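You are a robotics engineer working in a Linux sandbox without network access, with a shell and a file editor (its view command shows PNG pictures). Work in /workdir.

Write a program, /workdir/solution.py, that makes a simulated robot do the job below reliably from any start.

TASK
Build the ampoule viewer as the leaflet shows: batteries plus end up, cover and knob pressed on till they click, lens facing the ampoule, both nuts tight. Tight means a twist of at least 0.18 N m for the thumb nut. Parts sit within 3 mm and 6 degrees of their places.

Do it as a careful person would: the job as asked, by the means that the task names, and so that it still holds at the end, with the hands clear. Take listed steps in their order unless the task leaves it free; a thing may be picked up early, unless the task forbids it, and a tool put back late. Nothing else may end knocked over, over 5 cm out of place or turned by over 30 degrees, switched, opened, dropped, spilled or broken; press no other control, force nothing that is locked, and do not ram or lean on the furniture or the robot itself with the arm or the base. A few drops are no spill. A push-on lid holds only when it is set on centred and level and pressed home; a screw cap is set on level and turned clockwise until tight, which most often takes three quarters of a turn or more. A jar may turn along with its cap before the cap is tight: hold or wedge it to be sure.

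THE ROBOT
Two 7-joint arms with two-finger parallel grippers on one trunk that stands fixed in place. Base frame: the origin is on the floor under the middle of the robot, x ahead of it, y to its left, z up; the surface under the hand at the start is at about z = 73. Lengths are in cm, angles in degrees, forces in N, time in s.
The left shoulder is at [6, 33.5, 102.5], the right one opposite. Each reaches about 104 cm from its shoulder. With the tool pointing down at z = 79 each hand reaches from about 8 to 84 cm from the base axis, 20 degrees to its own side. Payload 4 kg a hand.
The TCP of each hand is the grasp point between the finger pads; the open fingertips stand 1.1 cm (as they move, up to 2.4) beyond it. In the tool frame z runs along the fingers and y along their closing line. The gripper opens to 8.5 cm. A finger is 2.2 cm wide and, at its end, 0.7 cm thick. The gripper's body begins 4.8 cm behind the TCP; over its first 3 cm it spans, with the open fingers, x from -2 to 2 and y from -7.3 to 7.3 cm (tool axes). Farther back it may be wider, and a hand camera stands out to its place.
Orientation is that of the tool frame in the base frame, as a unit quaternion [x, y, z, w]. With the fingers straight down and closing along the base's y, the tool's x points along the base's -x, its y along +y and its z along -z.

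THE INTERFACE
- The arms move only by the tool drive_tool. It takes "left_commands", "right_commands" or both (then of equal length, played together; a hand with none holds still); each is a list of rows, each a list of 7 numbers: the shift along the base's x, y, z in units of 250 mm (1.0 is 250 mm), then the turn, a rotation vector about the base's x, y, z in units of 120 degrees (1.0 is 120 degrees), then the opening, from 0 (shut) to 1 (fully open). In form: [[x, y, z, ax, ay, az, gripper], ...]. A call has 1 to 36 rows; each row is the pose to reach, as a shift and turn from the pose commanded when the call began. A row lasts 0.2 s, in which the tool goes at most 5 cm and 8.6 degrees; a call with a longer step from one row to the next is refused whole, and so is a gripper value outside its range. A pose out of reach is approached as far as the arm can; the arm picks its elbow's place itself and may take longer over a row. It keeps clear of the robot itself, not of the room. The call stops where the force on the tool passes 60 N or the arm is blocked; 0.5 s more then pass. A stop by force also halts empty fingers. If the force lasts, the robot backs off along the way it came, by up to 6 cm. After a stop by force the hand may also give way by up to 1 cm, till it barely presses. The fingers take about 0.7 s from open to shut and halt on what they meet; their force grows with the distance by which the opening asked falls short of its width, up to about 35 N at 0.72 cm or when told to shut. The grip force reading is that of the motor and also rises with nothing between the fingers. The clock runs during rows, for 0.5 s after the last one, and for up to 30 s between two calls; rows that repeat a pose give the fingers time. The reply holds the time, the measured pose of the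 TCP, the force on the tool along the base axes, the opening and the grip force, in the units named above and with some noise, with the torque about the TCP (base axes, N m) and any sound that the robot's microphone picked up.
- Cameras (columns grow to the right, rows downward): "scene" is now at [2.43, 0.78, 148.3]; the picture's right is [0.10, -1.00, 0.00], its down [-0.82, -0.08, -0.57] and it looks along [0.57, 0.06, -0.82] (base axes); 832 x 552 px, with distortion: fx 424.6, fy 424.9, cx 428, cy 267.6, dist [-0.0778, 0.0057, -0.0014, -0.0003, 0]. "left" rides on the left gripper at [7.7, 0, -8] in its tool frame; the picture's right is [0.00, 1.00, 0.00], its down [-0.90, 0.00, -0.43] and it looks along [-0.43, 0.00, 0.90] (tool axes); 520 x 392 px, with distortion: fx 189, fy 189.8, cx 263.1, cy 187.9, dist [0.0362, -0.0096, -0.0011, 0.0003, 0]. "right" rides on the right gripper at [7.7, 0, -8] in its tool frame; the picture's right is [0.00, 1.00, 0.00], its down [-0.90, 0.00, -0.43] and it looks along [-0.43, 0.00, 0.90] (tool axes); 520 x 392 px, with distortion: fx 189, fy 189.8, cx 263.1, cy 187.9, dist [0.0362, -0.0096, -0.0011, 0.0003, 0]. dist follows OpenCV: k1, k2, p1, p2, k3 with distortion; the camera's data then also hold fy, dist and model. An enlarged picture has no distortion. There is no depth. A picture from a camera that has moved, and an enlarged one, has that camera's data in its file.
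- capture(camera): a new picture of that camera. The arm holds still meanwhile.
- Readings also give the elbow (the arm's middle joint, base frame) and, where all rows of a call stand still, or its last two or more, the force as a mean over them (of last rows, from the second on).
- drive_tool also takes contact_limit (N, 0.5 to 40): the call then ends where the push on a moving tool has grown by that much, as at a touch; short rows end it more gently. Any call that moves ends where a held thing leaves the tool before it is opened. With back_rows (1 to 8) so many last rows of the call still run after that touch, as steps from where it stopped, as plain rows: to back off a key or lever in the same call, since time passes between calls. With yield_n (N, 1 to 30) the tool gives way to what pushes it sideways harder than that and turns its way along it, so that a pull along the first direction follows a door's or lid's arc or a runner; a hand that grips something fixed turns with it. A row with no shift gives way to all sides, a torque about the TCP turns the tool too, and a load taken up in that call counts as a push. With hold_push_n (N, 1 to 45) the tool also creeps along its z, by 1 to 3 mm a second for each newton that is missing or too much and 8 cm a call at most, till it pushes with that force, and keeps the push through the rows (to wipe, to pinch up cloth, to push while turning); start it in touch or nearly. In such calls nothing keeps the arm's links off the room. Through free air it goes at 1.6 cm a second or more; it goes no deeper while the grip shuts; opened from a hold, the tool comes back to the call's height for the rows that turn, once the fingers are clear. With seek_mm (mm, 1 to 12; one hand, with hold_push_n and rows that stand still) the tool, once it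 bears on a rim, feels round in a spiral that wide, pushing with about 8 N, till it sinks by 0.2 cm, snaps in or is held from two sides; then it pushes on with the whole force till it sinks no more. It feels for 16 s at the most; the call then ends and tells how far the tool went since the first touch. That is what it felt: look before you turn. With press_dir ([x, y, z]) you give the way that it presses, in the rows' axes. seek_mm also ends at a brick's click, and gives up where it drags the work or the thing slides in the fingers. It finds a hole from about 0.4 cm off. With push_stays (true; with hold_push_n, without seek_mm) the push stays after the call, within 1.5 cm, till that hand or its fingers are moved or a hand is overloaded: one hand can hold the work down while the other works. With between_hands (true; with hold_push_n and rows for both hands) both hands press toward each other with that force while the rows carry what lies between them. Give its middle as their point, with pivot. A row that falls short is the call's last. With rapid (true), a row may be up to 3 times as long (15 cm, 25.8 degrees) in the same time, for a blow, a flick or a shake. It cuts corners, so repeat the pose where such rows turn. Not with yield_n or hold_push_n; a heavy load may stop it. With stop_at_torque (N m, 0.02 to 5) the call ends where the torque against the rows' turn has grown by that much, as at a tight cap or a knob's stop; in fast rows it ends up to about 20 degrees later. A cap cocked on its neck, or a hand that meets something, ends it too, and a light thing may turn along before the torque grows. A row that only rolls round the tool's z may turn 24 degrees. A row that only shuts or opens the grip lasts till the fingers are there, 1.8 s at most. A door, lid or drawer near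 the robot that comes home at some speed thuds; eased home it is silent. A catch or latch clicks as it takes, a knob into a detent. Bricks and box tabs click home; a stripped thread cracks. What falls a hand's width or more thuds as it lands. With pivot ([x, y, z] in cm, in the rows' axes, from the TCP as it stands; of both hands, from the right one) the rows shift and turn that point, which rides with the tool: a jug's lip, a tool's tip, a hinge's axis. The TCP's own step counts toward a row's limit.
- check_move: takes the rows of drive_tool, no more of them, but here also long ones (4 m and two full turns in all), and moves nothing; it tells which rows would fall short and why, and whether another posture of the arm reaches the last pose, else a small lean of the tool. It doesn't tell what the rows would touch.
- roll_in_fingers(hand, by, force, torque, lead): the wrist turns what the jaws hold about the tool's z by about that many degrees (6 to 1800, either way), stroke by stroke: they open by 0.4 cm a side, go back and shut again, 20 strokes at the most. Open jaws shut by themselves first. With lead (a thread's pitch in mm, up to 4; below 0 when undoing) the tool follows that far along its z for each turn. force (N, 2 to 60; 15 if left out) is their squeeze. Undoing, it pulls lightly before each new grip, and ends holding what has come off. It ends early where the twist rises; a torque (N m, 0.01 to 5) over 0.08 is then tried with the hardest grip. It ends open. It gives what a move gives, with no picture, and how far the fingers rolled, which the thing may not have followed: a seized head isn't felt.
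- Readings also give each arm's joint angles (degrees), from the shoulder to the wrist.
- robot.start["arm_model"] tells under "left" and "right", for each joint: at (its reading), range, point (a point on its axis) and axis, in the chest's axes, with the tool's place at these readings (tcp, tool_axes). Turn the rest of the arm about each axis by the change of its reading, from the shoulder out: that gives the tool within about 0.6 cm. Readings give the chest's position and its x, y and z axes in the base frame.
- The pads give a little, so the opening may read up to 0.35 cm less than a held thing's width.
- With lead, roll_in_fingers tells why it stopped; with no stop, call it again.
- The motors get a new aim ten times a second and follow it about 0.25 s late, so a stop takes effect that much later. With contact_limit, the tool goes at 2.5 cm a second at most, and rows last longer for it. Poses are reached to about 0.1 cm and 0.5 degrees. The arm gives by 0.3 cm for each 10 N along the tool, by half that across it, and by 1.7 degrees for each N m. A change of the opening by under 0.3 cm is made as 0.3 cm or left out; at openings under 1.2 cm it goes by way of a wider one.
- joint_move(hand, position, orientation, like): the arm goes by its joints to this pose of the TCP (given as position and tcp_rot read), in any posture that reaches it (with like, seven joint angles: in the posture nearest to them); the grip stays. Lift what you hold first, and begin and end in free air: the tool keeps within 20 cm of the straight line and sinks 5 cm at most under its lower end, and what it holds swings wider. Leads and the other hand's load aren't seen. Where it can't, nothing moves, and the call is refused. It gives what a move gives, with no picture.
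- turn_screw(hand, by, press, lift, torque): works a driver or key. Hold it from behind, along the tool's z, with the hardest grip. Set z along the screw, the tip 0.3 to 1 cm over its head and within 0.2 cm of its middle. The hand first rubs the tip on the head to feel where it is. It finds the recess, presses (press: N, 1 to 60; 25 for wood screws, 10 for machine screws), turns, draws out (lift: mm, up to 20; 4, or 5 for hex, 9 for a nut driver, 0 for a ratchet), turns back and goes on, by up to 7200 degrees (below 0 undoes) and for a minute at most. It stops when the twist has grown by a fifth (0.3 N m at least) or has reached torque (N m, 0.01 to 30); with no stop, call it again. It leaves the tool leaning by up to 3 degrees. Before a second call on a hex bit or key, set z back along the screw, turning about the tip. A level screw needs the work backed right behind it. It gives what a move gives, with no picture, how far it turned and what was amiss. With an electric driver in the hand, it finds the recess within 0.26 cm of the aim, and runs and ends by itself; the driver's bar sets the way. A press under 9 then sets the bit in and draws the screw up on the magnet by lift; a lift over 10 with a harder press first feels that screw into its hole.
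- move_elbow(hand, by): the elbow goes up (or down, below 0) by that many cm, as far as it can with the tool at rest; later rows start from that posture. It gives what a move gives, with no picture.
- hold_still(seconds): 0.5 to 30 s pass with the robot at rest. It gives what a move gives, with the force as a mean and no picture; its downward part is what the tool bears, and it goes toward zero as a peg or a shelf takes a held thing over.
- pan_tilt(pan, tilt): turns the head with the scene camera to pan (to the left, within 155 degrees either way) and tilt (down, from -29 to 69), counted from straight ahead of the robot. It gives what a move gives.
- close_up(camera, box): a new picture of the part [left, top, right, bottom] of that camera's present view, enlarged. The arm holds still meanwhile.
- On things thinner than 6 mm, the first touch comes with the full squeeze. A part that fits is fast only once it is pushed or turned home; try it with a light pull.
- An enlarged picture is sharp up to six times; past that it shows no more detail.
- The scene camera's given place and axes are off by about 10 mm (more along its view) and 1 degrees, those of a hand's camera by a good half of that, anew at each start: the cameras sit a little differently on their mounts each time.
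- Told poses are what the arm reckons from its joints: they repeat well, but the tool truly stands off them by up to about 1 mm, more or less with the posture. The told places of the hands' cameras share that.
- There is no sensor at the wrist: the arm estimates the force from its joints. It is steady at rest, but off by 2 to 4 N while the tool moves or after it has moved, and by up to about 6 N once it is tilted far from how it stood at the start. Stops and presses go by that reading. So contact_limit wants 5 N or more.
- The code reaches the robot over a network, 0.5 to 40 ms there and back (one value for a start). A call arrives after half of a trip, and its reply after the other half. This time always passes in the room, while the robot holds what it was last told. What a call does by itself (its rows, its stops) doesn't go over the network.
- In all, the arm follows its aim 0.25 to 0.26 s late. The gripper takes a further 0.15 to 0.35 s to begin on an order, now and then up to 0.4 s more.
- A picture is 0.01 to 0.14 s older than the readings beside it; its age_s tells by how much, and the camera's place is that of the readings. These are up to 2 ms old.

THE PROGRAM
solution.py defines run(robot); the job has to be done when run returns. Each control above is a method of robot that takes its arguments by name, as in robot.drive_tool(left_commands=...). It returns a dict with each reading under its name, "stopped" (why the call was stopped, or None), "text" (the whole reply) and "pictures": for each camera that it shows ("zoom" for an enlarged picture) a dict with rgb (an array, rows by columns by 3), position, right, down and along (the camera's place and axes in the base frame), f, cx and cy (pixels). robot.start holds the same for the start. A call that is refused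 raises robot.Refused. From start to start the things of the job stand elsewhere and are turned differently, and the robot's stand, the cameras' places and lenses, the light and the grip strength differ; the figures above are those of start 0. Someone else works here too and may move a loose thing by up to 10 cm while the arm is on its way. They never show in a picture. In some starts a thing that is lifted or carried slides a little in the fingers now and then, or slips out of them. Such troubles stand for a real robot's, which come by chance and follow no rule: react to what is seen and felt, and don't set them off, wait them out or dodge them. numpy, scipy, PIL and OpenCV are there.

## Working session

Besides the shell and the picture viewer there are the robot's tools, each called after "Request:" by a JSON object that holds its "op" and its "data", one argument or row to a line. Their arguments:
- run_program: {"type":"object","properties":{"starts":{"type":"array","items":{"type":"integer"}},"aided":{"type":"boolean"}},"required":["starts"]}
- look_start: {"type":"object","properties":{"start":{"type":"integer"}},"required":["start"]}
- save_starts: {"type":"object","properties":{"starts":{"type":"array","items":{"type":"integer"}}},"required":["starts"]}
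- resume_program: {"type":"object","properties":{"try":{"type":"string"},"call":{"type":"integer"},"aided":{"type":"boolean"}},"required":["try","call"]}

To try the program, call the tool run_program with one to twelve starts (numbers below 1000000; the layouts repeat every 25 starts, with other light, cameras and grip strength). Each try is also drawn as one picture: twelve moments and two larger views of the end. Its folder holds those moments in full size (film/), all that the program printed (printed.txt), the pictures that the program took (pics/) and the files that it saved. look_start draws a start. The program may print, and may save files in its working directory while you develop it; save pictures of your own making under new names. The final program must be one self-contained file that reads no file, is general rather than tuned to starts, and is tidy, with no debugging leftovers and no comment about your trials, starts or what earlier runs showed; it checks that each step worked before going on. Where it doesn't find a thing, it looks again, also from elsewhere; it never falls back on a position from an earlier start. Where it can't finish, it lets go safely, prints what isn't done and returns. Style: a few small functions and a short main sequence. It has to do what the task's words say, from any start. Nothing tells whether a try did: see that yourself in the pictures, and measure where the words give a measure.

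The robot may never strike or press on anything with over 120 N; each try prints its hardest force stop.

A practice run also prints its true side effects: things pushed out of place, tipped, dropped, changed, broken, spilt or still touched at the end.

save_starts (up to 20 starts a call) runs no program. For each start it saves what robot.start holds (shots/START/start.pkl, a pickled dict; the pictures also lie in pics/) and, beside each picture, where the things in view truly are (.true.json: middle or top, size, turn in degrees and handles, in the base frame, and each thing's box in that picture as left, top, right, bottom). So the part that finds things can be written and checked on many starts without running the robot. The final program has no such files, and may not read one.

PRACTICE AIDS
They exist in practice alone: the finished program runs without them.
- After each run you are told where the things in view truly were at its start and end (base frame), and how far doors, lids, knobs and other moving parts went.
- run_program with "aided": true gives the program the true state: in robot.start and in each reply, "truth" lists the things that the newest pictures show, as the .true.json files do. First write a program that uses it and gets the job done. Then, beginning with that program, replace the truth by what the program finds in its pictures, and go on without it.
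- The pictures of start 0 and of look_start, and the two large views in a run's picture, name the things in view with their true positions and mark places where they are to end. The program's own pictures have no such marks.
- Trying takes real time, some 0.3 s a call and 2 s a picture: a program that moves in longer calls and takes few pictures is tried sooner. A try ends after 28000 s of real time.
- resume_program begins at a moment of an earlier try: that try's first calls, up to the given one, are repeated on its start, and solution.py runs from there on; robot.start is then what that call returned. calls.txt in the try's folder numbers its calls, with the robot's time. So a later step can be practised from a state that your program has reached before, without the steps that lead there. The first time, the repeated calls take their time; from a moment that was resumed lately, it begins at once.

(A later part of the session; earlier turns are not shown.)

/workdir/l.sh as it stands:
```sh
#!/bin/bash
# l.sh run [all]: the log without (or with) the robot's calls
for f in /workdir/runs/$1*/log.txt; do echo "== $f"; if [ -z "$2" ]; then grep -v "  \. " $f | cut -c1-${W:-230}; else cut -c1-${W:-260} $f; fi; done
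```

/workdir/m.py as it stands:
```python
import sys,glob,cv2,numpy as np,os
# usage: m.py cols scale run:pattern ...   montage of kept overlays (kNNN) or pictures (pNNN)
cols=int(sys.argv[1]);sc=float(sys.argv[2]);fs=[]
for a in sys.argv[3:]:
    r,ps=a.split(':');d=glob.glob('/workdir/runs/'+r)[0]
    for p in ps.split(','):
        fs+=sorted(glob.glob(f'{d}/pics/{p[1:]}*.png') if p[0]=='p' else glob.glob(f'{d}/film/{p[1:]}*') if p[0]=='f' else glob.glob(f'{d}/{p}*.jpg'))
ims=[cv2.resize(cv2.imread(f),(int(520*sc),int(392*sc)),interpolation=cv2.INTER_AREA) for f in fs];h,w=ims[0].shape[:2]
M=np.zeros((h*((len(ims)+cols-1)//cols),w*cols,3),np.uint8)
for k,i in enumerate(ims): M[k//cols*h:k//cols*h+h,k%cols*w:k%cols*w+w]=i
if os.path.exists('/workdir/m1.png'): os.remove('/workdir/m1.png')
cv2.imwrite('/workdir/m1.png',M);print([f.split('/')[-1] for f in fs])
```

Request:
{"op": "run_program", "data": {
  "starts": [52,53,58,61,50,59]
}}

```text
start 52: the program ran to its end; ended at 1304 s after 366 calls; force stops 0; side effects: none; picture: runs/019_start52/film.png
truly, at the start (base frame, cm): grooved post middle [36.1, 38.1, 79.4], turned -62.0 degrees; grooved post middle [38.8, 33.1, 79.4], turned -62.0 degrees; grooved post middle [41.4, 28.2, 79.4], turned -62.0 degrees; black panel middle [67.2, 16.0, 79.1], turned -94.0 degrees; white panel middle [66.2, 2.8, 79.1], turned -94.0 degrees; lamp bar middle [73.7, 40.7, 73.8], turned -87.0 degrees; battery middle [74.3, 18.8, 75.5], turned 130.0 degrees; battery middle [52.3, 29.6, 75.5], turned 106.0 degrees; spinner cup middle [74.5, 13.0, 74.4], turned 112.0 degrees; lens stalk middle [56.0, -8.7, 75.0], turned 78.0 degrees; magnifying lens middle [75.0, 1.2, 76.3], turned -91.0 degrees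; test ampoule middle [53.8, -26.6, 77.1], turned -81.0 degrees; thumb nut middle [35.4, 9.8, 73.7], turned -71.0 degrees; thumb nut middle [32.0, -6.8, 73.7], turned -23.0 degrees; battery cover middle [70.6, -15.6, 74.4], turned -38.0 degrees; dimmer knob middle [45.1, -23.3, 73.9], turned -150.0 degrees
truly, at the end (base frame, cm): grooved post middle [58.8, -3.5, 79.8], turned -90.0 degrees; grooved post middle [58.8, 7.5, 79.8], turned -90.0 degrees; grooved post middle [58.8, 18.5, 79.8], turned -90.0 degrees; black panel middle [58.7, 12.9, 80.0], turned -90.0 degrees; white panel middle [58.7, 2.0, 80.0], turned -90.0 degrees; lamp bar middle [58.1, 7.5, 86.2], turned -90.0 degrees; spinner cup middle [53.6, 7.5, 76.0], turned 83.0 degrees; lens stalk middle [49.0, 7.5, 76.6], turned 93.0 degrees; magnifying lens middle [49.0, 7.5, 80.7], turned -90.0 degrees; test ampoule middle [53.5, 7.5, 79.4], turned -51.0 degrees; thumb nut middle [58.8, 18.5, 87.7], turned -84.0 degrees; thumb nut middle [58.8, -3.5, 87.7], turned -43.0 degrees; battery cover middle [49.8, 16.3, 78.8], turned -90.0 degrees; dimmer knob middle [49.8, -2.0, 75.7], turned -140.0 degrees; white order box inner wall middle [36.2, 78.0, 73.1], turned to 0.0 degrees (shut 90.0, open 0.0); white order box wall top middle [38.5, 78.0, 73.1], turned to -0.0 degrees (shut 90.0, open 0.0)
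truly, parts that move: white order box inner wall turns from 90 (shut) to 0 (open) degrees: 0 at the start, 0 to 0 on the way, 0 at the end; white order box wall top turns from 90 (shut) to 0 (open) degrees: -0 at the start, -0 to -0 on the way, -0 at the end
Not done: the nut is in its place, but may not be fast.

start 53: the program ran to its end; ended at 1218 s after 420 calls; force stops 0; side effects: none; picture: runs/019_start53/film.png
truly, at the start (base frame, cm): grooved post middle [54.4, 28.2, 79.4], turned -75.0 degrees; grooved post middle [55.9, 22.8, 79.4], turned -75.0 degrees; grooved post middle [57.4, 17.4, 79.4], turned -75.0 degrees; black panel middle [70.4, 7.8, 79.1], turned -86.0 degrees; white panel middle [71.4, -5.3, 79.1], turned -86.0 degrees; lamp bar middle [75.3, 31.6, 73.8], turned 158.0 degrees; battery middle [48.3, 4.5, 75.5], turned -86.0 degrees; battery middle [40.8, 11.0, 75.5], turned -150.0 degrees; spinner cup middle [63.3, -23.7, 74.4], turned 7.0 degrees; lens stalk middle [45.0, 8.2, 75.0], turned 17.0 degrees; magnifying lens middle [57.5, -11.8, 77.9], turned -150.0 degrees; test ampoule middle [53.8, -36.7, 77.1], turned -95.0 degrees; thumb nut middle [80.7, -18.8, 73.7], turned -18.0 degrees; thumb nut middle [33.3, -34.9, 73.7], turned -179.0 degrees; battery cover middle [40.5, -0.6, 74.4], turned 47.0 degrees; dimmer knob middle [71.6, -13.8, 73.9], turned -102.0 degrees
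truly, at the end (base frame, cm): grooved post middle [63.8, -2.5, 79.8], turned -90.0 degrees; grooved post middle [63.8, 8.5, 79.8], turned -89.0 degrees; grooved post middle [63.8, -13.4, 79.8], turned -91.0 degrees; black panel middle [63.8, 3.0, 80.0], turned -91.0 degrees; white panel middle [63.8, -8.0, 80.0], turned -90.0 degrees; lamp bar middle [63.1, -2.5, 86.2], turned -90.0 degrees; battery middle [54.8, 4.9, 77.3], turned -161.0 degrees; battery middle [54.7, 7.9, 77.3], turned -164.0 degrees; spinner cup middle [58.6, -2.5, 76.0], turned 22.0 degrees; lens stalk middle [54.0, -2.5, 76.6], turned -13.0 degrees; magnifying lens middle [54.0, -2.5, 80.7], turned -90.0 degrees; test ampoule middle [58.5, -2.4, 79.4], turned -81.0 degrees; thumb nut middle [63.8, -13.5, 87.7], turned -123.0 degrees; thumb nut middle [63.8, 8.5, 87.7], turned 165.0 degrees; battery cover middle [54.8, 6.3, 78.8], turned 90.0 degrees; dimmer knob middle [54.8, -12.0, 75.7], turned -96.0 degrees
The viewer is built.

start 58: the program ran to its end; ended at 1308 s after 384 calls; force stops 0; side effects: none; picture: runs/019_start58/film.png
truly, at the start (base frame, cm): grooved post middle [42.2, 40.4, 79.4], turned -72.0 degrees; grooved post middle [43.9, 35.1, 79.4], turned -72.0 degrees; grooved post middle [45.6, 29.8, 79.4], turned -72.0 degrees; black panel middle [65.9, 13.2, 79.1], turned -90.0 degrees; white panel middle [65.8, 0.0, 79.1], turned -90.0 degrees; lamp bar middle [55.5, 36.2, 73.8], turned -78.0 degrees; battery middle [72.3, 7.0, 75.5], turned 166.0 degrees; battery middle [75.8, 27.9, 75.5], turned 66.0 degrees; spinner cup middle [74.2, -3.0, 74.4], turned -101.0 degrees; lens stalk middle [71.3, -10.4, 75.0], turned 107.0 degrees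; magnifying lens middle [44.6, 8.0, 76.3], turned 151.0 degrees; test ampoule middle [53.0, -24.9, 77.1], turned -88.0 degrees; thumb nut middle [62.8, -14.3, 73.7], turned 147.0 degrees; thumb nut middle [61.3, -30.9, 73.7], turned -9.0 degrees; battery cover middle [38.2, -14.4, 74.4], turned 26.0 degrees; dimmer knob middle [76.2, -15.9, 73.9], turned 60.0 degrees
truly, at the end (base frame, cm): grooved post middle [58.8, -3.5, 79.8], turned -90.0 degrees; grooved post middle [58.8, 7.5, 79.8], turned -91.0 degrees; grooved post middle [58.8, 18.5, 79.8], turned -90.0 degrees; black panel middle [58.8, 13.0, 80.0], turned -90.0 degrees; white panel middle [58.8, 2.0, 80.0], turned -90.0 degrees; lamp bar middle [58.1, 7.4, 86.2], turned -90.0 degrees; battery middle [49.8, 17.8, 77.3], turned 120.0 degrees; battery middle [49.8, 14.8, 77.3], turned 141.0 degrees; spinner cup middle [53.6, 7.5, 76.0], turned -115.0 degrees; lens stalk middle [49.0, 7.5, 76.6], turned -178.0 degrees; magnifying lens middle [49.0, 7.6, 80.7], turned 91.0 degrees; test ampoule middle [53.5, 7.6, 79.4], turned -74.0 degrees; thumb nut middle [58.8, -3.5, 87.7], turned 145.0 degrees; thumb nut middle [58.8, 18.5, 87.7], turned 28.0 degrees; battery cover middle [49.8, 16.3, 78.8], turned 90.0 degrees; dimmer knob middle [49.8, -2.0, 75.7], turned 0.0 degrees
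The viewer is built.

start 61: the program ran to its end; ended at 914 s after 419 calls; force stops 0; side effects: none; picture: runs/019_start61/film.png
truly, at the start (base frame, cm): grooved post middle [43.6, 31.4, 79.4], turned -97.0 degrees; grooved post middle [42.9, 25.8, 79.4], turned -97.0 degrees; grooved post middle [42.2, 20.3, 79.4], turned -97.0 degrees; black panel middle [68.7, 11.9, 79.1], turned -93.0 degrees; white panel middle [67.9, -1.3, 79.1], turned -93.0 degrees; lamp bar middle [70.2, 45.5, 73.8], turned 175.0 degrees; battery middle [58.8, 24.4, 75.5], turned 119.0 degrees; battery middle [63.8, 36.1, 75.5], turned -117.0 degrees; spinner cup middle [29.4, -12.1, 74.4], turned -45.0 degrees; lens stalk middle [74.9, 15.7, 75.0], turned -39.0 degrees; magnifying lens middle [40.1, -6.4, 76.3], turned -44.0 degrees; test ampoule middle [54.0, -27.5, 77.1], turned -74.0 degrees; thumb nut middle [43.6, 5.4, 73.7], turned -64.0 degrees; thumb nut middle [52.8, -9.9, 73.7], turned 68.0 degrees; battery cover middle [73.4, -18.6, 74.4], turned -87.0 degrees; dimmer knob middle [64.3, -16.5, 73.9], turned -90.0 degrees
truly, at the end (base frame, cm): grooved post middle [58.8, 7.5, 79.8], turned -88.0 degrees; grooved post middle [58.8, 18.5, 79.8], turned -92.0 degrees; grooved post middle [58.8, -3.5, 79.8], turned -90.0 degrees; black panel middle [58.8, 13.0, 80.0], turned -90.0 degrees; white panel middle [58.9, 2.0, 80.0], turned -90.0 degrees; lamp bar middle [70.2, 45.5, 73.8], turned 175.0 degrees; battery middle [49.8, 14.8, 77.3], turned 89.0 degrees; battery middle [49.8, 17.8, 77.3], turned -161.0 degrees; spinner cup middle [53.6, 7.6, 76.0], turned 60.0 degrees; lens stalk middle [49.0, 7.5, 76.6], turned -9.0 degrees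; magnifying lens middle [40.1, -6.4, 76.3], turned -44.0 degrees; test ampoule middle [56.2, 4.9, 75.3], turned 3.0 degrees; thumb nut middle [36.7, 7.6, 73.7], turned -93.0 degrees; thumb nut middle [52.8, -9.9, 73.7], turned 68.0 degrees; battery cover middle [49.8, 16.3, 78.8], turned -90.0 degrees; dimmer knob middle [49.8, -2.0, 75.7], turned -39.0 degrees
Trouble: the fingers did not get round the knob.
Trouble: the ampoule was dropped.
Trouble: no hand can take the ampoule.
Trouble: no hand can take the ampoule.
Trouble: no hand can take the ampoule.
Trouble: no hand can take the ampoule.
Trouble: no hand can take the ampoule.
Trouble: no hand can take the ampoule.
Trouble: no hand can take the ampoule.
Not done: the ampoule is not fitted; the lens is not fitted; the bar is not fitted; the nut is not fitted; the nut is not fitted.

start 50: the program ran to its end; ended at 1233 s after 418 calls; force stops 0; side effects: none; picture: runs/019_start50/film.png
truly, at the start (base frame, cm): grooved post middle [50.3, 37.9, 79.4], turned -92.0 degrees; grooved post middle [50.1, 32.3, 79.4], turned -92.0 degrees; grooved post middle [49.9, 26.7, 79.4], turned -92.0 degrees; black panel middle [69.9, 16.2, 79.1], turned -87.0 degrees; white panel middle [70.6, 3.0, 79.1], turned -87.0 degrees; lamp bar middle [70.5, 44.1, 73.8], turned 19.0 degrees; battery middle [65.9, 29.1, 75.5], turned 66.0 degrees; battery middle [35.6, 32.1, 75.5], turned -1.0 degrees; spinner cup middle [38.1, 3.2, 74.4], turned 62.0 degrees; lens stalk middle [61.6, -25.2, 75.0], turned 159.0 degrees; magnifying lens middle [53.9, 9.3, 77.9], turned -17.0 degrees; test ampoule middle [46.3, -21.1, 77.1], turned -69.0 degrees; thumb nut middle [56.6, -9.3, 73.7], turned -14.0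 degrees; thumb nut middle [75.7, -7.7, 73.7], turned 14.0 degrees; battery cover middle [61.5, -19.0, 74.4], turned -102.0 degrees; dimmer knob middle [67.5, -24.7, 73.9], turned -51.0 degrees
truly, at the end (base frame, cm): grooved post middle [58.8, 18.5, 79.8], turned -91.0 degrees; grooved post middle [58.8, 7.5, 79.8], turned -90.0 degrees; grooved post middle [58.8, -3.5, 79.8], turned -90.0 degrees; black panel middle [58.8, 12.9, 80.0], turned -89.0 degrees; white panel middle [58.9, 2.0, 80.0], turned -90.0 degrees; lamp bar middle [58.1, 7.4, 86.2], turned -90.0 degrees; spinner cup middle [53.6, 7.5, 76.0], turned 152.0 degrees; lens stalk middle [49.0, 7.5, 76.6], turned -169.0 degrees; magnifying lens middle [49.0, 7.5, 80.7], turned -90.0 degrees; test ampoule middle [53.5, 7.5, 79.4], turned -9.0 degrees; thumb nut middle [58.8, 18.5, 87.7], turned -32.0 degrees; thumb nut middle [58.8, -3.5, 87.7], turned -63.0 degrees; battery cover middle [49.8, 16.3, 78.8], turned -90.0 degrees; dimmer knob middle [49.8, -2.0, 75.7], turned 16.0 degrees; white order box inner wall middle [36.2, 78.0, 73.1], turned to 0.0 degrees (shut 90.0, open 0.0); white order box wall top middle [38.5, 78.0, 73.1], turned to -0.0 degrees (shut 90.0, open 0.0)
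truly, parts that move: white order box inner wall turns from 90 (shut) to 0 (open) degrees: 0 at the start, 0 to 0 on the way, 0 at the end; white order box wall top turns from 90 (shut) to 0 (open) degrees: -0 at the start, -0 to -0 on the way, -0 at the end
The viewer is built.

start 59: the program ran to its end; ended at 1177 s after 412 calls; force stops 0; side effects: none; picture: runs/019_start59/film.png
truly, at the start (base frame, cm): grooved post middle [40.9, 29.0, 79.4], turned -101.0 degrees; grooved post middle [39.8, 23.5, 79.4], turned -101.0 degrees; grooved post middle [38.8, 18.0, 79.4], turned -101.0 degrees; black panel middle [67.2, 21.1, 79.1], turned -92.0 degrees; white panel middle [66.6, 7.9, 79.1], turned -92.0 degrees; lamp bar middle [67.3, 41.4, 73.8], turned -80.0 degrees; battery middle [47.6, 43.3, 75.5], turned -105.0 degrees; battery middle [44.5, 48.9, 75.5], turned 44.0 degrees; spinner cup middle [62.5, -11.4, 74.4], turned -81.0 degrees; lens stalk middle [46.1, -0.3, 75.0], turned -94.0 degrees; magnifying lens middle [62.9, -3.0, 76.3], turned -36.0 degrees; test ampoule middle [48.0, -21.3, 77.1], turned -108.0 degrees; thumb nut middle [36.6, -5.2, 73.7], turned -54.0 degrees; thumb nut middle [69.1, -2.8, 73.7], turned -47.0 degrees; battery cover middle [65.9, -20.2, 74.4], turned -7.0 degrees; dimmer knob middle [70.3, -13.9, 73.9], turned -162.0 degrees
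truly, at the end (base frame, cm): grooved post middle [58.8, 12.5, 79.8], turned -88.0 degrees; grooved post middle [58.8, 1.5, 79.8], turned -91.0 degrees; grooved post middle [58.8, 23.5, 79.8], turned -90.0 degrees; black panel middle [58.7, 18.0, 80.0], turned -90.0 degrees; white panel middle [58.8, 7.0, 79.9], turned -90.0 degrees; lamp bar middle [58.1, 12.4, 86.2], turned -90.0 degrees; spinner cup middle [53.6, 12.5, 76.0], turned -7.0 degrees; lens stalk middle [49.0, 12.5, 76.6], turned -75.0 degrees; magnifying lens middle [49.0, 12.5, 80.7], turned -90.0 degrees; test ampoule middle [54.5, 12.0, 78.1], turned -115.0 degrees; thumb nut middle [58.8, 23.5, 87.7], turned -44.0 degrees; thumb nut middle [58.8, 1.5, 87.7], turned -64.0 degrees; battery cover middle [49.8, 21.3, 78.8], turned -90.0 degrees; dimmer knob middle [49.8, 3.0, 75.7], turned -130.0 degrees; white order box right front ear middle [40.7, 72.3, 73.1], turned to -0.0 degrees (shut 90.0, open 0.0); white order box inner wall middle [36.2, 83.0, 73.1], turned to 0.0 degrees (shut 90.0, open 0.0)
truly, parts that move: white order box right front ear turns from 90 (shut) to 0 (open) degrees: -0 at the start, -0 to -0 on the way, -0 at the end; white order box inner wall turns from 90 (shut) to 0 (open) degrees: 0 at the start, 0 to 0 on the way, 0 at the end
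Trouble: the stalk was dropped.
The viewer is built.
```

```bash
cd /workdir && cat t23.out; W=220 ./l.sh 019_start61 | sed -n '/ampoule/,$p' | grep -v survey | head -60; W=220 ./l.sh 019_start59 | grep -i "ampoule\|stalk\|TROUBLE" | grep -v survey; W=260 ./l.sh 019_start52 all | grep -i "roll_"
```

```text
multiprocessing.pool.RemoteTraceback: 
"""
Traceback (most recent call last):
  File "/workdir/t23.py", line 7, in one
    tr=[(NAMES.get(t['name']),np.array(t['centre']),t['tilt']) for t in st['truth']]
                                                    ~^^^^^^^^
KeyError: 'tilt'
"""

The above exception was the direct cause of the following exception:

Traceback (most recent call last):
  File "/workdir/t23.py", line 14, in <module>
    with mp.Pool(2) as p: print('\n'.join(p.map(one,[int(a) for a in sys.argv[1:]] or END)))
                                          ~~~~~^^^^^^^^^^^^^^^^^^^^^^^^^^^^^^^^^^^^^^^^^^^
KeyError: 'tilt'
[279] plan ampoule right cost 4.435 w 1.6 (53.97 -27.35 78.14 | 135.0 0.0 180.0) (53.60 7.70 80.44 | 165.0 -0.0 179.9)
[282] inspect ampoule (53.97 -27.35 73.40 | -0.0 -0.0 -0.0) -> (54.23 -27.46 73.40 | 0.0 -1.7 -1.1) 0.581 [0:0.58 0:0.58 0:0.14]
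[285] gripped ampoule -0.08 17.9 (-0.03 -0.09 0.02 | 0.1 0.1 0.3)
[286] hold ampoule S (0.10 0.07 0.01 | -0.0 0.0 -0.5) 0.48 0.71 
[289] hold ampoule  (-0.01 0.02 -0.33 | 0.0 -0.0 0.5) 0.52 0.55 SLID
[290] seat ampoule (-0.09 0.00 0.09 | 0.0 -0.0 0.0) [0.82]
[293]   aim error (0.05 -0.05 2.07 | 0.1 -0.2 -0.2)
[296]   stuck at (0.40 0.05 1.02 | -0.0 -0.6 0.1)
[297] hold ampoule J (0.01 -0.04 0.45 | -0.0 1.3 -0.1) 0.53 0.59 SLID
[297] stopped ampoule (0.28 -0.00 1.49 | 0.1 0.7 0.1)
[300] hold ampoule  (0.00 -0.01 -0.00 | -0.0 0.0 -0.0) 0.63 0.57 
[301] seat ampoule (-0.11 0.00 0.09 | 0.0 -0.0 -0.0) [0.78]
[304]   aim error (0.04 -0.02 2.02 | 0.0 0.2 0.2)
[305]   stuck at (0.06 -0.01 1.56 | -0.1 0.2 0.0)
[306] hold ampoule J (0.01 -0.01 0.00 | -0.0 0.5 -0.1) 0.61 0.57 
[306] stopped ampoule (0.02 0.02 1.57 | 0.1 0.7 0.0)
[309] hold ampoule  (0.00 0.00 0.00 | 0.0 0.0 0.2) 0.56 0.52 
[310] seat ampoule (-0.09 0.02 0.10 | 0.0 -0.0 -0.0) [0.79]
[313]   aim error (-0.02 -0.03 2.18 | 0.3 -0.1 0.2)
[314]   stuck at (0.06 -0.06 1.62 | 0.3 -0.2 0.1)
[315] hold ampoule J (-0.02 -0.01 0.06 | -0.0 0.8 -0.1) 0.62 0.58 
[315] stopped ampoule (-0.05 -0.06 1.64 | 0.4 0.7 0.1)
[318] hold ampoule  (-0.00 -0.00 0.00 | -0.0 0.0 0.0) 0.57 0.51 
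[319] seat ampoule (-0.07 0.00 0.09 | 0.0 -0.0 -0.0) [0.81]
[322]   aim error (-0.03 -0.09 2.09 | 0.1 0.1 -0.3)
[325] stopped ampoule (0.79 0.21 -0.21 | 0.0 -0.9 0.7)
[329] SEATED ampoule (0.04 -0.04 0.06 | 0.0 -0.1 -1.3) rate 0.072
[331] SEATED ampoule (-0.05 0.05 0.01 | 0.0 0.1 -0.1) rate 0.139
[332] TROUBLE the ampoule was dropped
[344] plan nut right cost 4.384 w 2.52 (43.59 5.58 75.75 | 165.0 -0.0 -180.0) (36.80 7.71 75.75 | 135.0 0.0 180.0)
[346] inspect nut (43.59 5.58 73.00 | -0.0 0.0 -0.0) -> (43.63 5.54 73.01 | 0.0 0.0 0.0) 0.873 [0:0.87 0:0.87 0:0.12]
[349] gripped nut -0.01 28.9 (-0.02 -0.03 -0.06 | 0.1 0.2 -0.3)
[350] hold nut S (0.02 0.02 -0.02 | -0.0 0.2 0.3) 0.95 0.93 
[353] hold nut  (0.02 0.00 -0.02 | -0.0 0.1 0.1) 1.01 0.97 
[356]   aim error (-0.02 -0.03 0.83 | -0.0 0.0 -0.1)
[358] stopped nut (-0.03 0.01 -0.05 | -0.0 0.0 -0.1)
[363] TROUBLE no hand can take the ampoule
[372] TROUBLE no hand can take the ampoule
[381] TROUBLE no hand can take the ampoule
[390] TROUBLE no hand can take the ampoule
[399] TROUBLE no hand can take the ampoule
[408] TROUBLE no hand can take the ampoule
[417] TROUBLE no hand can take the ampoule
[419] real time 1383.254 cpu 332.716
[218] plan stalk left cost 2.24 w 1.2 (45.99 -0.15 77.55 | -120.0 -0.0 -180.0) (49.01 12.58 79.15 | -105.0 0.1 -180.0)
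[221] inspect stalk (45.99 -0.15 73.00 | 0.0 0.0 -0.0) -> (46.15 -0.30 73.00 | 0.0 -0.0 -0.0) 0.62 [0:0.62 0:0.14 0:0.20 0:0.62]
[224] gripped stalk 0.0 19.9 (0.01 0.00 -0.03 | -0.3 -0.1 0.1)
[225] hold stalk S (0.00 0.03 0.00 | -0.0 0.0 -0.3) 0.78 0.74 
[226] TROUBLE the stalk was dropped
[235] plan stalk left cost 2.241 w 1.2 (45.87 -0.09 77.55 | -120.0 -0.0 180.0) (49.01 12.58 79.15 | -105.0 0.1 -180.0)
[237] inspect stalk (45.87 -0.09 73.00 | -0.0 0.0 -0.0) -> (46.05 -0.27 73.00 | -0.0 -0.0 -0.0) 0.625 [0:0.62 0:0.13 0:0.31 0:0.62 1:0.28 1:0.34 1:0.28]
[240] gripped stalk 0.0 22.1 (-0.00 -0.04 -0.02 | 0.0 0.2 -0.3)
[241] hold stalk S (-0.02 0.01 0.00 | -0.0 0.0 0.1) 0.75 0.71 
[244] hold stalk  (-0.00 0.00 0.00 | -0.0 -0.0 0.1) 0.88 0.83 
[245] seat stalk (-0.04 0.02 -0.01 | -0.2 -0.0 -0.0) [0.47]
[250] stopped stalk (0.01 -0.01 0.08 | 0.2 0.2 -0.0)
[253] SEATED stalk (-0.01 0.03 0.01 | -0.0 0.0 -0.2) rate 0.803
[280] plan ampoule right cost 4.457 w 1.6 (48.04 -21.24 78.14 | 150.0 0.0 180.0) (53.61 12.58 80.44 | 165.0 0.0 179.9)
[283] inspect ampoule (48.04 -21.24 73.40 | -0.0 -0.0 -0.0) -> (48.21 -21.31 73.40 | 0.0 -2.0 -1.0) 0.537 [0:0.54 0:0.54 0:0.12]
[286] gripped ampoule -0.05 18.7 (-0.02 0.01 0.07 | 0.1 -0.4 0.1)
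[287] hold ampoule S (0.13 0.00 0.00 | -0.0 -0.1 -0.2) 0.53 0.63 
[290] hold ampoule  (-0.02 0.01 -0.32 | 0.0 -0.0 0.4) 0.54 0.52 SLID
[291] seat ampoule (-0.09 0.05 0.11 | 0.0 -0.0 -0.0) [0.83]
[298] hold ampoule J (-0.00 0.07 0.43 | 0.0 1.8 -1.4) 0.46 0.6 SLID
[298] stopped ampoule (0.28 0.00 1.47 | -0.1 1.3 -1.2)
[301] hold ampoule  (0.00 0.00 -0.01 | 0.0 -0.0 -0.4) 0.57 0.52 
[302] seat ampoule (-0.13 0.06 0.10 | 0.0 -0.0 -0.0) [0.79]
[309] hold ampoule J (0.09 0.06 -0.02 | 0.0 -2.9 -0.1) 0.23 0.26 
[310] stopped ampoule (1.26 0.28 0.30 | 0.0 -3.8 0.7)
[313] hold ampoule  (-0.01 0.03 -0.08 | 0.0 -0.0 0.2) 0.35 0.29 
[314] seat ampoule (-0.05 -0.01 0.09 | 0.0 -0.0 -0.0) [0.73]
[321] hold ampoule J (0.02 -0.00 -2.48 | -0.0 -0.3 0.1) 0.3 0.3 SLID
[321] stopped ampoule (0.10 0.04 -2.19 | 0.2 -0.5 0.3)
[324] SEATED ampoule (-0.03 -0.00 -0.02 | -0.0 -0.2 1.3) rate 0.301
[327]   . roll_ l {'by': 1800, 'force': 15, 'torque': 0.27899999999999997, 'lead': 1.0}  t 700.7 [58.82, 18.45, 90.21] F [-0.7, -1.0, 1.2] w 3.84 0.0 j7 167.0 fingers rolled: 840.0 / strokes: 6
[328]   . roll_ l {'by': 1800, 'force': 15, 'torque': 0.27899999999999997, 'lead': 1.0}  t 772.9 [58.82, 18.5, 90.02] F [0.8, -0.4, 0.7] w 3.84 0.1 j7 167.6 fingers rolled: 900.0 / strokes: 6
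[329]   . roll_ l {'by': 1800, 'force': 15, 'torque': 0.27899999999999997, 'lead': 1.0}  t 836.2 [58.79, 18.48, 90.0] F [0.6, 0.2, 0.3] w 3.84 0.1 j7 36.6 fingers rolled: 505.0 / strokes: 6
[330]   . roll_ l {'by': 1800, 'force': 15, 'torque': 0.27899999999999997, 'lead': 1.0}  t 897.9 [58.8, 18.47, 90.08] F [1.1, 0.8, 0.2] w 3.87 0.1 j7 44.9 fingers rolled: 359.0 / strokes: 7 / stopped: the twist at the wrist rose to the torque asked for
[331]   . roll_ l {'by': 90, 'force': 60, 'torque': 0.216, 'lead': 1.0}  t 916.7 [58.85, 18.51, 90.1] F [-0.4, -0.3, 0.2] w 3.84 0.0 j7 96.1 fingers rolled: 90.0 / strokes: 3
[332]   . roll_ l {'by': 1800, 'force': 15, 'torque': 0.27899999999999997, 'lead': 1.0}  t 965.1 [58.84, 18.45, 90.02] F [-1.4, -1.0, -0.4] w 3.84 0.1 j7 20.9 fingers rolled: 261.0 / strokes: 6 / stopped: the twist at the wrist rose to the torque asked for
[333]   . roll_ l {'by': 90, 'force': 60, 'torque': 0.216, 'lead': 1.0}  t 983.5 [58.83, 18.48, 89.99] F [0.7, -0.2, -0.8] w 3.84 0.0 j7 72.5 fingers rolled: 90.0 / strokes: 3
[334]   . roll_ l {'by': 1800, 'force': 15, 'torque': 0.27899999999999997, 'lead': 1.0}  t 1009.5 [58.82, 18.49, 90.07] F [0.5, -0.9, 0.8] w 3.84 0.0 j7 22.3 fingers rolled: 122.0 / strokes: 4 / stopped: the twist at the wrist rose to the torque asked for
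[335]   . roll_ l {'by': 90, 'force': 60, 'torque': 0.216, 'lead': 1.0}  t 1024.4 [58.84, 18.43, 90.11] F [0.1, 0.0, 0.7] w 3.84 0.0 j7 22.7 fingers rolled: 31.0 / strokes: 2 / stopped: the twist at the wrist rose to the torque asked for
[354]   . roll_ l {'by': 1800, 'force': 15, 'torque': 0.27899999999999997, 'lead': 1.0}  t 1115.0 [58.85, -3.54, 90.05] F [-0.8, -0.1, 1.3] w 3.84 0.0 j7 160.3 fingers rolled: 810.0 / strokes: 6
[355]   . roll_ l {'by': 1800, 'force': 15, 'torque': 0.27899999999999997, 'lead': 1.0}  t 1174.1 [58.81, -3.41, 89.95] F [-0.7, 0.6, 0.8] w 3.84 0.0 j7 160.4 fingers rolled: 720.0 / strokes: 5
[356]   . roll_ l {'by': 1800, 'force': 15, 'torque': 0.27899999999999997, 'lead': 1.0}  t 1239.8 [58.79, -3.54, 89.79] F [-0.4, 0.9, -0.8] w 3.84 0.1 j7 48.5 fingers rolled: 631.0 / strokes: 6 / stopped: the twist at the wrist rose to the torque asked for
[357]   . roll_ l {'by': 90, 'force': 60, 'torque': 0.216, 'lead': 1.0}  t 1254.9 [58.77, -3.51, 89.79] F [0.2, -0.6, 0.8] w 3.84 0.0 j7 77.6 fingers rolled: 30.0 / strokes: 2 / stopped: the twist at the wrist rose to the torque asked for
[358]   . roll_ l {'by': 1800, 'force': 15, 'torque': 0.27899999999999997, 'lead': 1.0}  t 1280.5 [58.8, -3.49, 89.82] F [-0.1, 0.3, 0.8] w 3.84 0.1 j7 -3.0 fingers rolled: 90.0 / strokes: 4 / stopped: the twist at the wrist rose to the torque asked for
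[359]   . roll_ l {'by': 90, 'force': 60, 'torque': 0.216, 'lead': 1.0}  t 1295.1 [58.79, -3.45, 89.8] F [-1.9, 0.6, -0.1] w 3.84 0.1 j7 22.7 fingers rolled: 22.0 / strokes: 2 / stopped: the twist at the wrist rose to the torque asked for
```

```bash
cd /workdir && for s in 50 53 58 59; do echo $s; W=300 ./l.sh 019_start$s all | grep -i "roll_" | sed "s/.*'by': //; s/, 'torque.*} / /; s/F \[.*j7/j7/; s/the twist at the wrist rose to the torque asked for/TORQUE/"; done; for r in 016 017 019; do W=120 ./l.sh $r | grep "==\|hold ampoule\|stopped ampoule\|SEATED ampoule"; done
```

```text
50
1800, 'force': 15  t 800.1 [58.84, 18.48, 90.14] j7 169.0 fingers rolled: 840.0 / strokes: 6
1800, 'force': 15  t 872.6 [58.83, 18.49, 89.91] j7 168.2 fingers rolled: 900.0 / strokes: 6
1800, 'force': 15  t 924.3 [58.78, 18.43, 89.86] j7 53.6 fingers rolled: 450.0 / strokes: 5 / stopped: TORQUE
90, 'force': 60  t 937.3 [58.78, 18.42, 89.9] j7 56.3 fingers rolled: 2.0 / strokes: 2 / stopped: TORQUE
1800, 'force': 15  t 1084.6 [58.81, -3.43, 90.08] j7 160.1 fingers rolled: 810.0 / strokes: 6
1800, 'force': 15  t 1157.4 [58.83, -3.47, 89.86] j7 160.6 fingers rolled: 900.0 / strokes: 6
1800, 'force': 15  t 1210.4 [58.85, -3.5, 89.85] j7 65.4 fingers rolled: 476.0 / strokes: 5 / stopped: TORQUE
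90, 'force': 60  t 1223.6 [58.85, -3.47, 89.84] j7 67.5 fingers rolled: 2.0 / strokes: 2 / stopped: TORQUE
53
1800, 'force': 15  t 813.6 [63.75, 8.58, 90.12] j7 164.9 fingers rolled: 820.0 / strokes: 6
1800, 'force': 15  t 885.6 [63.82, 8.52, 89.86] j7 156.0 fingers rolled: 890.0 / strokes: 6
1800, 'force': 15  t 938.0 [63.77, 8.54, 89.74] j7 62.4 fingers rolled: 476.0 / strokes: 5 / stopped: TORQUE
90, 'force': 60  t 951.1 [63.78, 8.56, 89.74] j7 63.0 fingers rolled: 2.0 / strokes: 2 / stopped: TORQUE
1800, 'force': 15  t 1084.5 [63.82, -13.49, 90.14] j7 -158.1 fingers rolled: 980.0 / strokes: 6
1800, 'force': 15  t 1143.9 [63.85, -13.48, 90.07] j7 -157.8 fingers rolled: 720.0 / strokes: 5
1800, 'force': 15  t 1196.7 [63.8, -13.51, 89.97] j7 -63.6 fingers rolled: 476.0 / strokes: 5 / stopped: TORQUE
90, 'force': 60  t 1209.6 [63.8, -13.53, 90.0] j7 -64.8 fingers rolled: 1.0 / strokes: 2 / stopped: TORQUE
58
1800, 'force': 15  t 766.6 [58.8, 18.43, 90.25] j7 170.0 fingers rolled: 840.0 / strokes: 6
1800, 'force': 15  t 826.3 [58.81, 18.45, 90.1] j7 169.1 fingers rolled: 720.0 / strokes: 5
1800, 'force': 15  t 902.5 [58.78, 18.48, 89.99] j7 23.1 fingers rolled: 658.0 / strokes: 7 / stopped: TORQUE
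90, 'force': 60  t 916.9 [58.83, 18.44, 90.01] j7 23.3 fingers rolled: 30.0 / strokes: 2 / stopped: TORQUE
1800, 'force': 15  t 1002.2 [58.81, 18.39, 90.1] j7 77.2 fingers rolled: 589.0 / strokes: 10
1800, 'force': 15  t 1049.7 [58.75, 18.37, 90.16] j7 106.5 fingers rolled: 390.0 / strokes: 5 / stopped: TORQUE
90, 'force': 60  t 1062.8 [58.73, 18.36, 90.15] j7 106.6 fingers rolled: 1.0 / strokes: 2 / stopped: TORQUE
1800, 'force': 15  t 1163.8 [58.82, -3.51, 90.13] j7 -165.6 fingers rolled: 980.0 / strokes: 6
1800, 'force': 15  t 1236.4 [58.8, -3.47, 89.91] j7 -158.9 fingers rolled: 890.0 / strokes: 6
1800, 'force': 15  t 1284.2 [58.77, -3.5, 89.86] j7 -23.1 fingers rolled: 321.0 / strokes: 5 / stopped: TORQUE
90, 'force': 60  t 1299.5 [58.74, -3.46, 89.85] j7 -50.3 fingers rolled: 29.0 / strokes: 2 / stopped: TORQUE
59
1800, 'force': 15  t 805.7 [58.92, 23.47, 90.09] j7 173.7 fingers rolled: 840.0 / strokes: 6
1800, 'force': 15  t 877.7 [58.93, 23.45, 89.86] j7 163.5 fingers rolled: 890.0 / strokes: 6
1800, 'force': 15  t 929.9 [58.87, 23.52, 89.54] j7 41.5 fingers rolled: 435.0 / strokes: 5 / stopped: TORQUE
90, 'force': 60  t 942.7 [58.87, 23.53, 89.52] j7 42.5 fingers rolled: 1.0 / strokes: 2 / stopped: TORQUE
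1800, 'force': 15  t 1042.5 [58.87, 1.49, 90.12] j7 -168.9 fingers rolled: 990.0 / strokes: 6
1800, 'force': 15  t 1114.6 [58.9, 1.5, 89.83] j7 -160.9 fingers rolled: 890.0 / strokes: 6
1800, 'force': 15  t 1155.1 [58.95, 1.42, 89.82] j7 -77.5 fingers rolled: 296.0 / strokes: 4 / stopped: TORQUE
90, 'force': 60  t 1168.0 [58.91, 1.46, 89.81] j7 -79.2 fingers rolled: 2.0 / strokes: 2 / stopped: TORQUE
== /workdir/runs/016_start25/log.txt
[266] hold ampoule firm (0.05 0.04 -0.00 | -0.0 -0.0 0.2) slid (0.12 0.06 -0.25 | 0.0 -2.2 -0.1) [0.65 0.67] 
[273] stopped ampoule (0.09 0.02 -0.15 | 0.1 -0.1 -0.1)
[276] SEATED ampoule (0.03 0.03 -0.03 | 0.0 -0.4 -0.1) rate 0.657
== /workdir/runs/016_start27/log.txt
[364] hold ampoule firm (0.04 -0.01 0.00 | -0.0 -0.1 -0.2) slid (-0.40 -0.04 0.24 | -0.0 4.2 -0.4) [0.65 0.75] SLID
[371] stopped ampoule (0.11 -0.01 -0.31 | -0.2 -0.2 0.3)
[374] SEATED ampoule (0.07 0.03 0.02 | 0.0 -0.9 -0.2) rate 0.665
== /workdir/runs/016_start28/log.txt
== /workdir/runs/016_start30/log.txt
[393] hold ampoule firm (0.08 0.04 -0.00 | 0.0 -0.0 -0.1) slid (-0.41 0.05 0.28 | 0.0 4.9 -0.1) [0.73 0.75] 
[400] stopped ampoule (0.01 0.02 -0.08 | -0.0 0.5 -0.1)
[403] SEATED ampoule (-0.02 0.02 0.02 | -0.0 0.4 -0.2) rate 0.732
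== /workdir/runs/016_start31/log.txt
[248] hold ampoule firm (-0.06 -0.03 -0.01 | 0.0 -0.1 -0.3) slid (-0.24 -0.02 -0.09 | 0.0 -0.6 -0.8) [0.66 0.62] 
[255] stopped ampoule (0.05 -0.08 -0.17 | -0.3 -0.1 -0.3)
[258] SEATED ampoule (0.02 -0.08 0.04 | 0.0 -0.8 -0.2) rate 0.672
== /workdir/runs/016_start32/log.txt
== /workdir/runs/017_start26/log.txt
[281] hold ampoule S (-0.09 0.10 0.00 | -0.0 0.0 0.1) 0.46 0.62 
[284] hold ampoule  (0.01 0.02 -0.02 | -0.0 -0.1 0.4) 0.51 0.49 
[291] stopped ampoule (0.13 0.08 -0.06 | -0.3 -0.5 0.4)
[294] SEATED ampoule (-0.01 -0.02 -0.01 | -0.0 0.4 -0.3) rate 0.684
== /workdir/runs/017_start27/log.txt
== /workdir/runs/017_start28/log.txt
== /workdir/runs/017_start29/log.txt
[256] hold ampoule S (-0.01 0.06 0.00 | 0.0 -0.0 0.2) 0.6 0.64 
[259] hold ampoule  (-0.01 0.00 0.00 | 0.0 0.1 -0.2) 0.6 0.56 
[266] stopped ampoule (0.06 -0.04 -0.11 | 0.0 -0.3 0.1)
[269] SEATED ampoule (0.03 -0.01 -0.05 | 0.0 -0.2 -0.1) rate 0.699
== /workdir/runs/017_start30/log.txt
[257] hold ampoule S (-0.10 0.01 -0.00 | -0.0 -0.1 -0.5) 0.66 0.69 
[260] hold ampoule  (-0.02 0.02 0.00 | -0.0 0.1 0.6) 0.56 0.57 
[267] stopped ampoule (0.05 -0.03 -0.10 | -0.1 0.0 -0.2)
[270] SEATED ampoule (0.04 0.05 -0.04 | 0.0 -0.3 -0.1) rate 0.713
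== /workdir/runs/017_start32/log.txt
[261] hold ampoule S (-0.03 0.01 0.01 | -0.0 -0.1 -0.4) 0.62 0.59 
[264] hold ampoule  (-0.02 0.01 -0.10 | 0.0 0.1 0.2) 0.47 0.5 
[271] stopped ampoule (0.08 -0.04 -0.16 | 0.0 -0.4 -0.1)
[274] SEATED ampoule (-0.05 -0.00 0.03 | -0.0 0.5 -0.1) rate 0.686
== /workdir/runs/017_start33/log.txt
[289] hold ampoule S (-0.09 0.01 -0.00 | -0.0 -0.1 -0.8) 0.5 0.62 
[292] hold ampoule  (-0.01 0.00 0.00 | -0.0 -0.1 -0.0) 0.51 0.47 
[299] stopped ampoule (0.05 -0.01 -0.15 | 0.5 0.4 -0.1)
[302] SEATED ampoule (0.06 0.04 -0.01 | 0.0 -0.6 -0.2) rate 0.575
== /workdir/runs/017_start34/log.txt
[276] hold ampoule S (-0.05 0.06 0.00 | -0.0 0.0 -0.7) 0.48 0.6 
[279] hold ampoule  (-0.01 0.01 0.01 | -0.0 0.1 0.1) 0.58 0.53 
[286] stopped ampoule (0.11 0.02 -0.20 | -0.1 -0.2 -0.1)
[289] SEATED ampoule (0.05 0.04 -0.04 | 0.0 -0.4 -0.0) rate 0.666
== /workdir/runs/017_start35/log.txt
[264] hold ampoule S (-0.03 -0.00 0.01 | -0.0 -0.1 -0.8) 0.64 0.62 
[267] hold ampoule  (-0.03 0.01 -0.02 | -0.0 0.0 0.4) 0.48 0.45 
[274] stopped ampoule (0.09 -0.02 -0.17 | -0.3 -0.6 0.1)
[277] SEATED ampoule (0.05 0.02 -0.06 | 0.0 -0.3 -0.1) rate 0.684
== /workdir/runs/017_start36/log.txt
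[259] hold ampoule S (-0.02 0.02 -0.00 | -0.0 -0.1 -0.6) 0.59 0.58 
[262] hold ampoule  (-0.02 -0.00 -0.07 | 0.0 -0.0 -0.1) 0.46 0.46 
[269] stopped ampoule (0.12 -0.00 -0.21 | -0.3 -0.3 -0.2)
[272] SEATED ampoule (0.04 0.05 -0.03 | 0.0 -0.3 -0.1) rate 0.668
== /workdir/runs/019_start50/log.txt
[278] hold ampoule S (0.12 0.02 0.00 | 0.0 -0.0 -0.1) 0.53 0.54 
[281] hold ampoule  (-0.01 -0.01 0.03 | -0.0 0.0 -0.0) 0.51 0.47 
[288] stopped ampoule (0.15 -0.03 -0.08 | -0.1 -0.5 0.1)
[291] SEATED ampoule (0.05 0.03 -0.05 | 0.0 -0.3 -0.1) rate 0.65
== /workdir/runs/019_start52/log.txt
[259] hold ampoule S (-0.05 -0.01 -0.01 | -0.0 -0.2 -0.6) 0.67 0.67 
[262] hold ampoule  (-0.04 0.03 -0.02 | -0.0 0.1 0.6) 0.56 0.53 
[269] stopped ampoule (0.08 -0.05 -0.14 | 0.0 -0.2 -0.2)
[272] SEATED ampoule (-0.04 -0.01 0.02 | -0.0 0.5 -0.2) rate 0.713
== /workdir/runs/019_start53/log.txt
[282] hold ampoule S (-0.09 0.04 0.01 | -0.0 0.0 -0.4) 0.5 0.57 
[285] hold ampoule  (-0.00 0.01 -0.00 | -0.0 -0.0 0.1) 0.44 0.38 
[292] stopped ampoule (0.05 0.06 -0.10 | 0.0 -0.4 0.4)
[295] SEATED ampoule (0.01 0.02 0.00 | -0.0 0.4 -0.2) rate 0.666
== /workdir/runs/019_start58/log.txt
[257] hold ampoule S (-0.08 0.01 -0.00 | -0.0 -0.1 -0.5) 0.64 0.66 
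[260] hold ampoule  (-0.01 0.02 -0.01 | -0.0 -0.0 0.5) 0.55 0.57 
[267] stopped ampoule (0.06 0.01 -0.15 | -0.2 -0.2 0.1)
[270] SEATED ampoule (-0.01 0.03 -0.03 | -0.0 -0.0 -0.2) rate 0.718
== /workdir/runs/019_start59/log.txt
[287] hold ampoule S (0.13 0.00 0.00 | -0.0 -0.1 -0.2) 0.53 0.63 
[290] hold ampoule  (-0.02 0.01 -0.32 | 0.0 -0.0 0.4) 0.54 0.52 SLID
[298] hold ampoule J (-0.00 0.07 0.43 | 0.0 1.8 -1.4) 0.46 0.6 SLID
[298] stopped ampoule (0.28 0.00 1.47 | -0.1 1.3 -1.2)
[301] hold ampoule  (0.00 0.00 -0.01 | 0.0 -0.0 -0.4) 0.57 0.52 
[309] hold ampoule J (0.09 0.06 -0.02 | 0.0 -2.9 -0.1) 0.23 0.26 
[310] stopped ampoule (1.26 0.28 0.30 | 0.0 -3.8 0.7)
[313] hold ampoule  (-0.01 0.03 -0.08 | 0.0 -0.0 0.2) 0.35 0.29 
[321] hold ampoule J (0.02 -0.00 -2.48 | -0.0 -0.3 0.1) 0.3 0.3 SLID
[321] stopped ampoule (0.10 0.04 -2.19 | 0.2 -0.5 0.3)
[324] SEATED ampoule (-0.03 -0.00 -0.02 | -0.0 -0.2 1.3) rate 0.301
== /workdir/runs/019_start61/log.txt
[286] hold ampoule S (0.10 0.07 0.01 | -0.0 0.0 -0.5) 0.48 0.71 
[289] hold ampoule  (-0.01 0.02 -0.33 | 0.0 -0.0 0.5) 0.52 0.55 SLID
[297] hold ampoule J (0.01 -0.04 0.45 | -0.0 1.3 -0.1) 0.53 0.59 SLID
[297] stopped ampoule (0.28 -0.00 1.49 | 0.1 0.7 0.1)
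[300] hold ampoule  (0.00 -0.01 -0.00 | -0.0 0.0 -0.0) 0.63 0.57 
[306] hold ampoule J (0.01 -0.01 0.00 | -0.0 0.5 -0.1) 0.61 0.57 
[306] stopped ampoule (0.02 0.02 1.57 | 0.1 0.7 0.0)
[309] hold ampoule  (0.00 0.00 0.00 | 0.0 0.0 0.2) 0.56 0.52 
[315] hold ampoule J (-0.02 -0.01 0.06 | -0.0 0.8 -0.1) 0.62 0.58 
[315] stopped ampoule (-0.05 -0.06 1.64 | 0.4 0.7 0.1)
[318] hold ampoule  (-0.00 -0.00 0.00 | -0.0 0.0 0.0) 0.57 0.51 
[325] stopped ampoule (0.79 0.21 -0.21 | 0.0 -0.9 0.7)
[329] SEATED ampoule (0.04 -0.04 0.06 | 0.0 -0.1 -1.3) rate 0.072
[331] SEATED ampoule (-0.05 0.05 0.01 | 0.0 0.1 -0.1) rate 0.139
```

```bash
cd /workdir && python3 m.py 4 0.9 019_start61:k282,k286,k289,k290,k297,k300,k301,k306 019_start59:k283,k287,k290,k291,k298,k309,k321,k324
```

```text
['k282_inspect_ampoule.jpg', 'k286_hold_ampoule.jpg', 'k289_hold_ampoule.jpg', 'k2900_seat_ampoule.jpg', 'k297_hold_ampoule.jpg', 'k300_hold_ampoule.jpg', 'k3010_seat_ampoule.jpg', 'k306_hold_ampoule.jpg', 'k283_inspect_ampoule.jpg', 'k287_hold_ampoule.jpg', 'k290_hold_ampoule.jpg', 'k2910_seat_ampoule.jpg', 'k298_hold_ampoule.jpg', 'k309_hold_ampoule.jpg', 'k321_hold_ampoule.jpg', 'k324_seated_ampoule.jpg']
```

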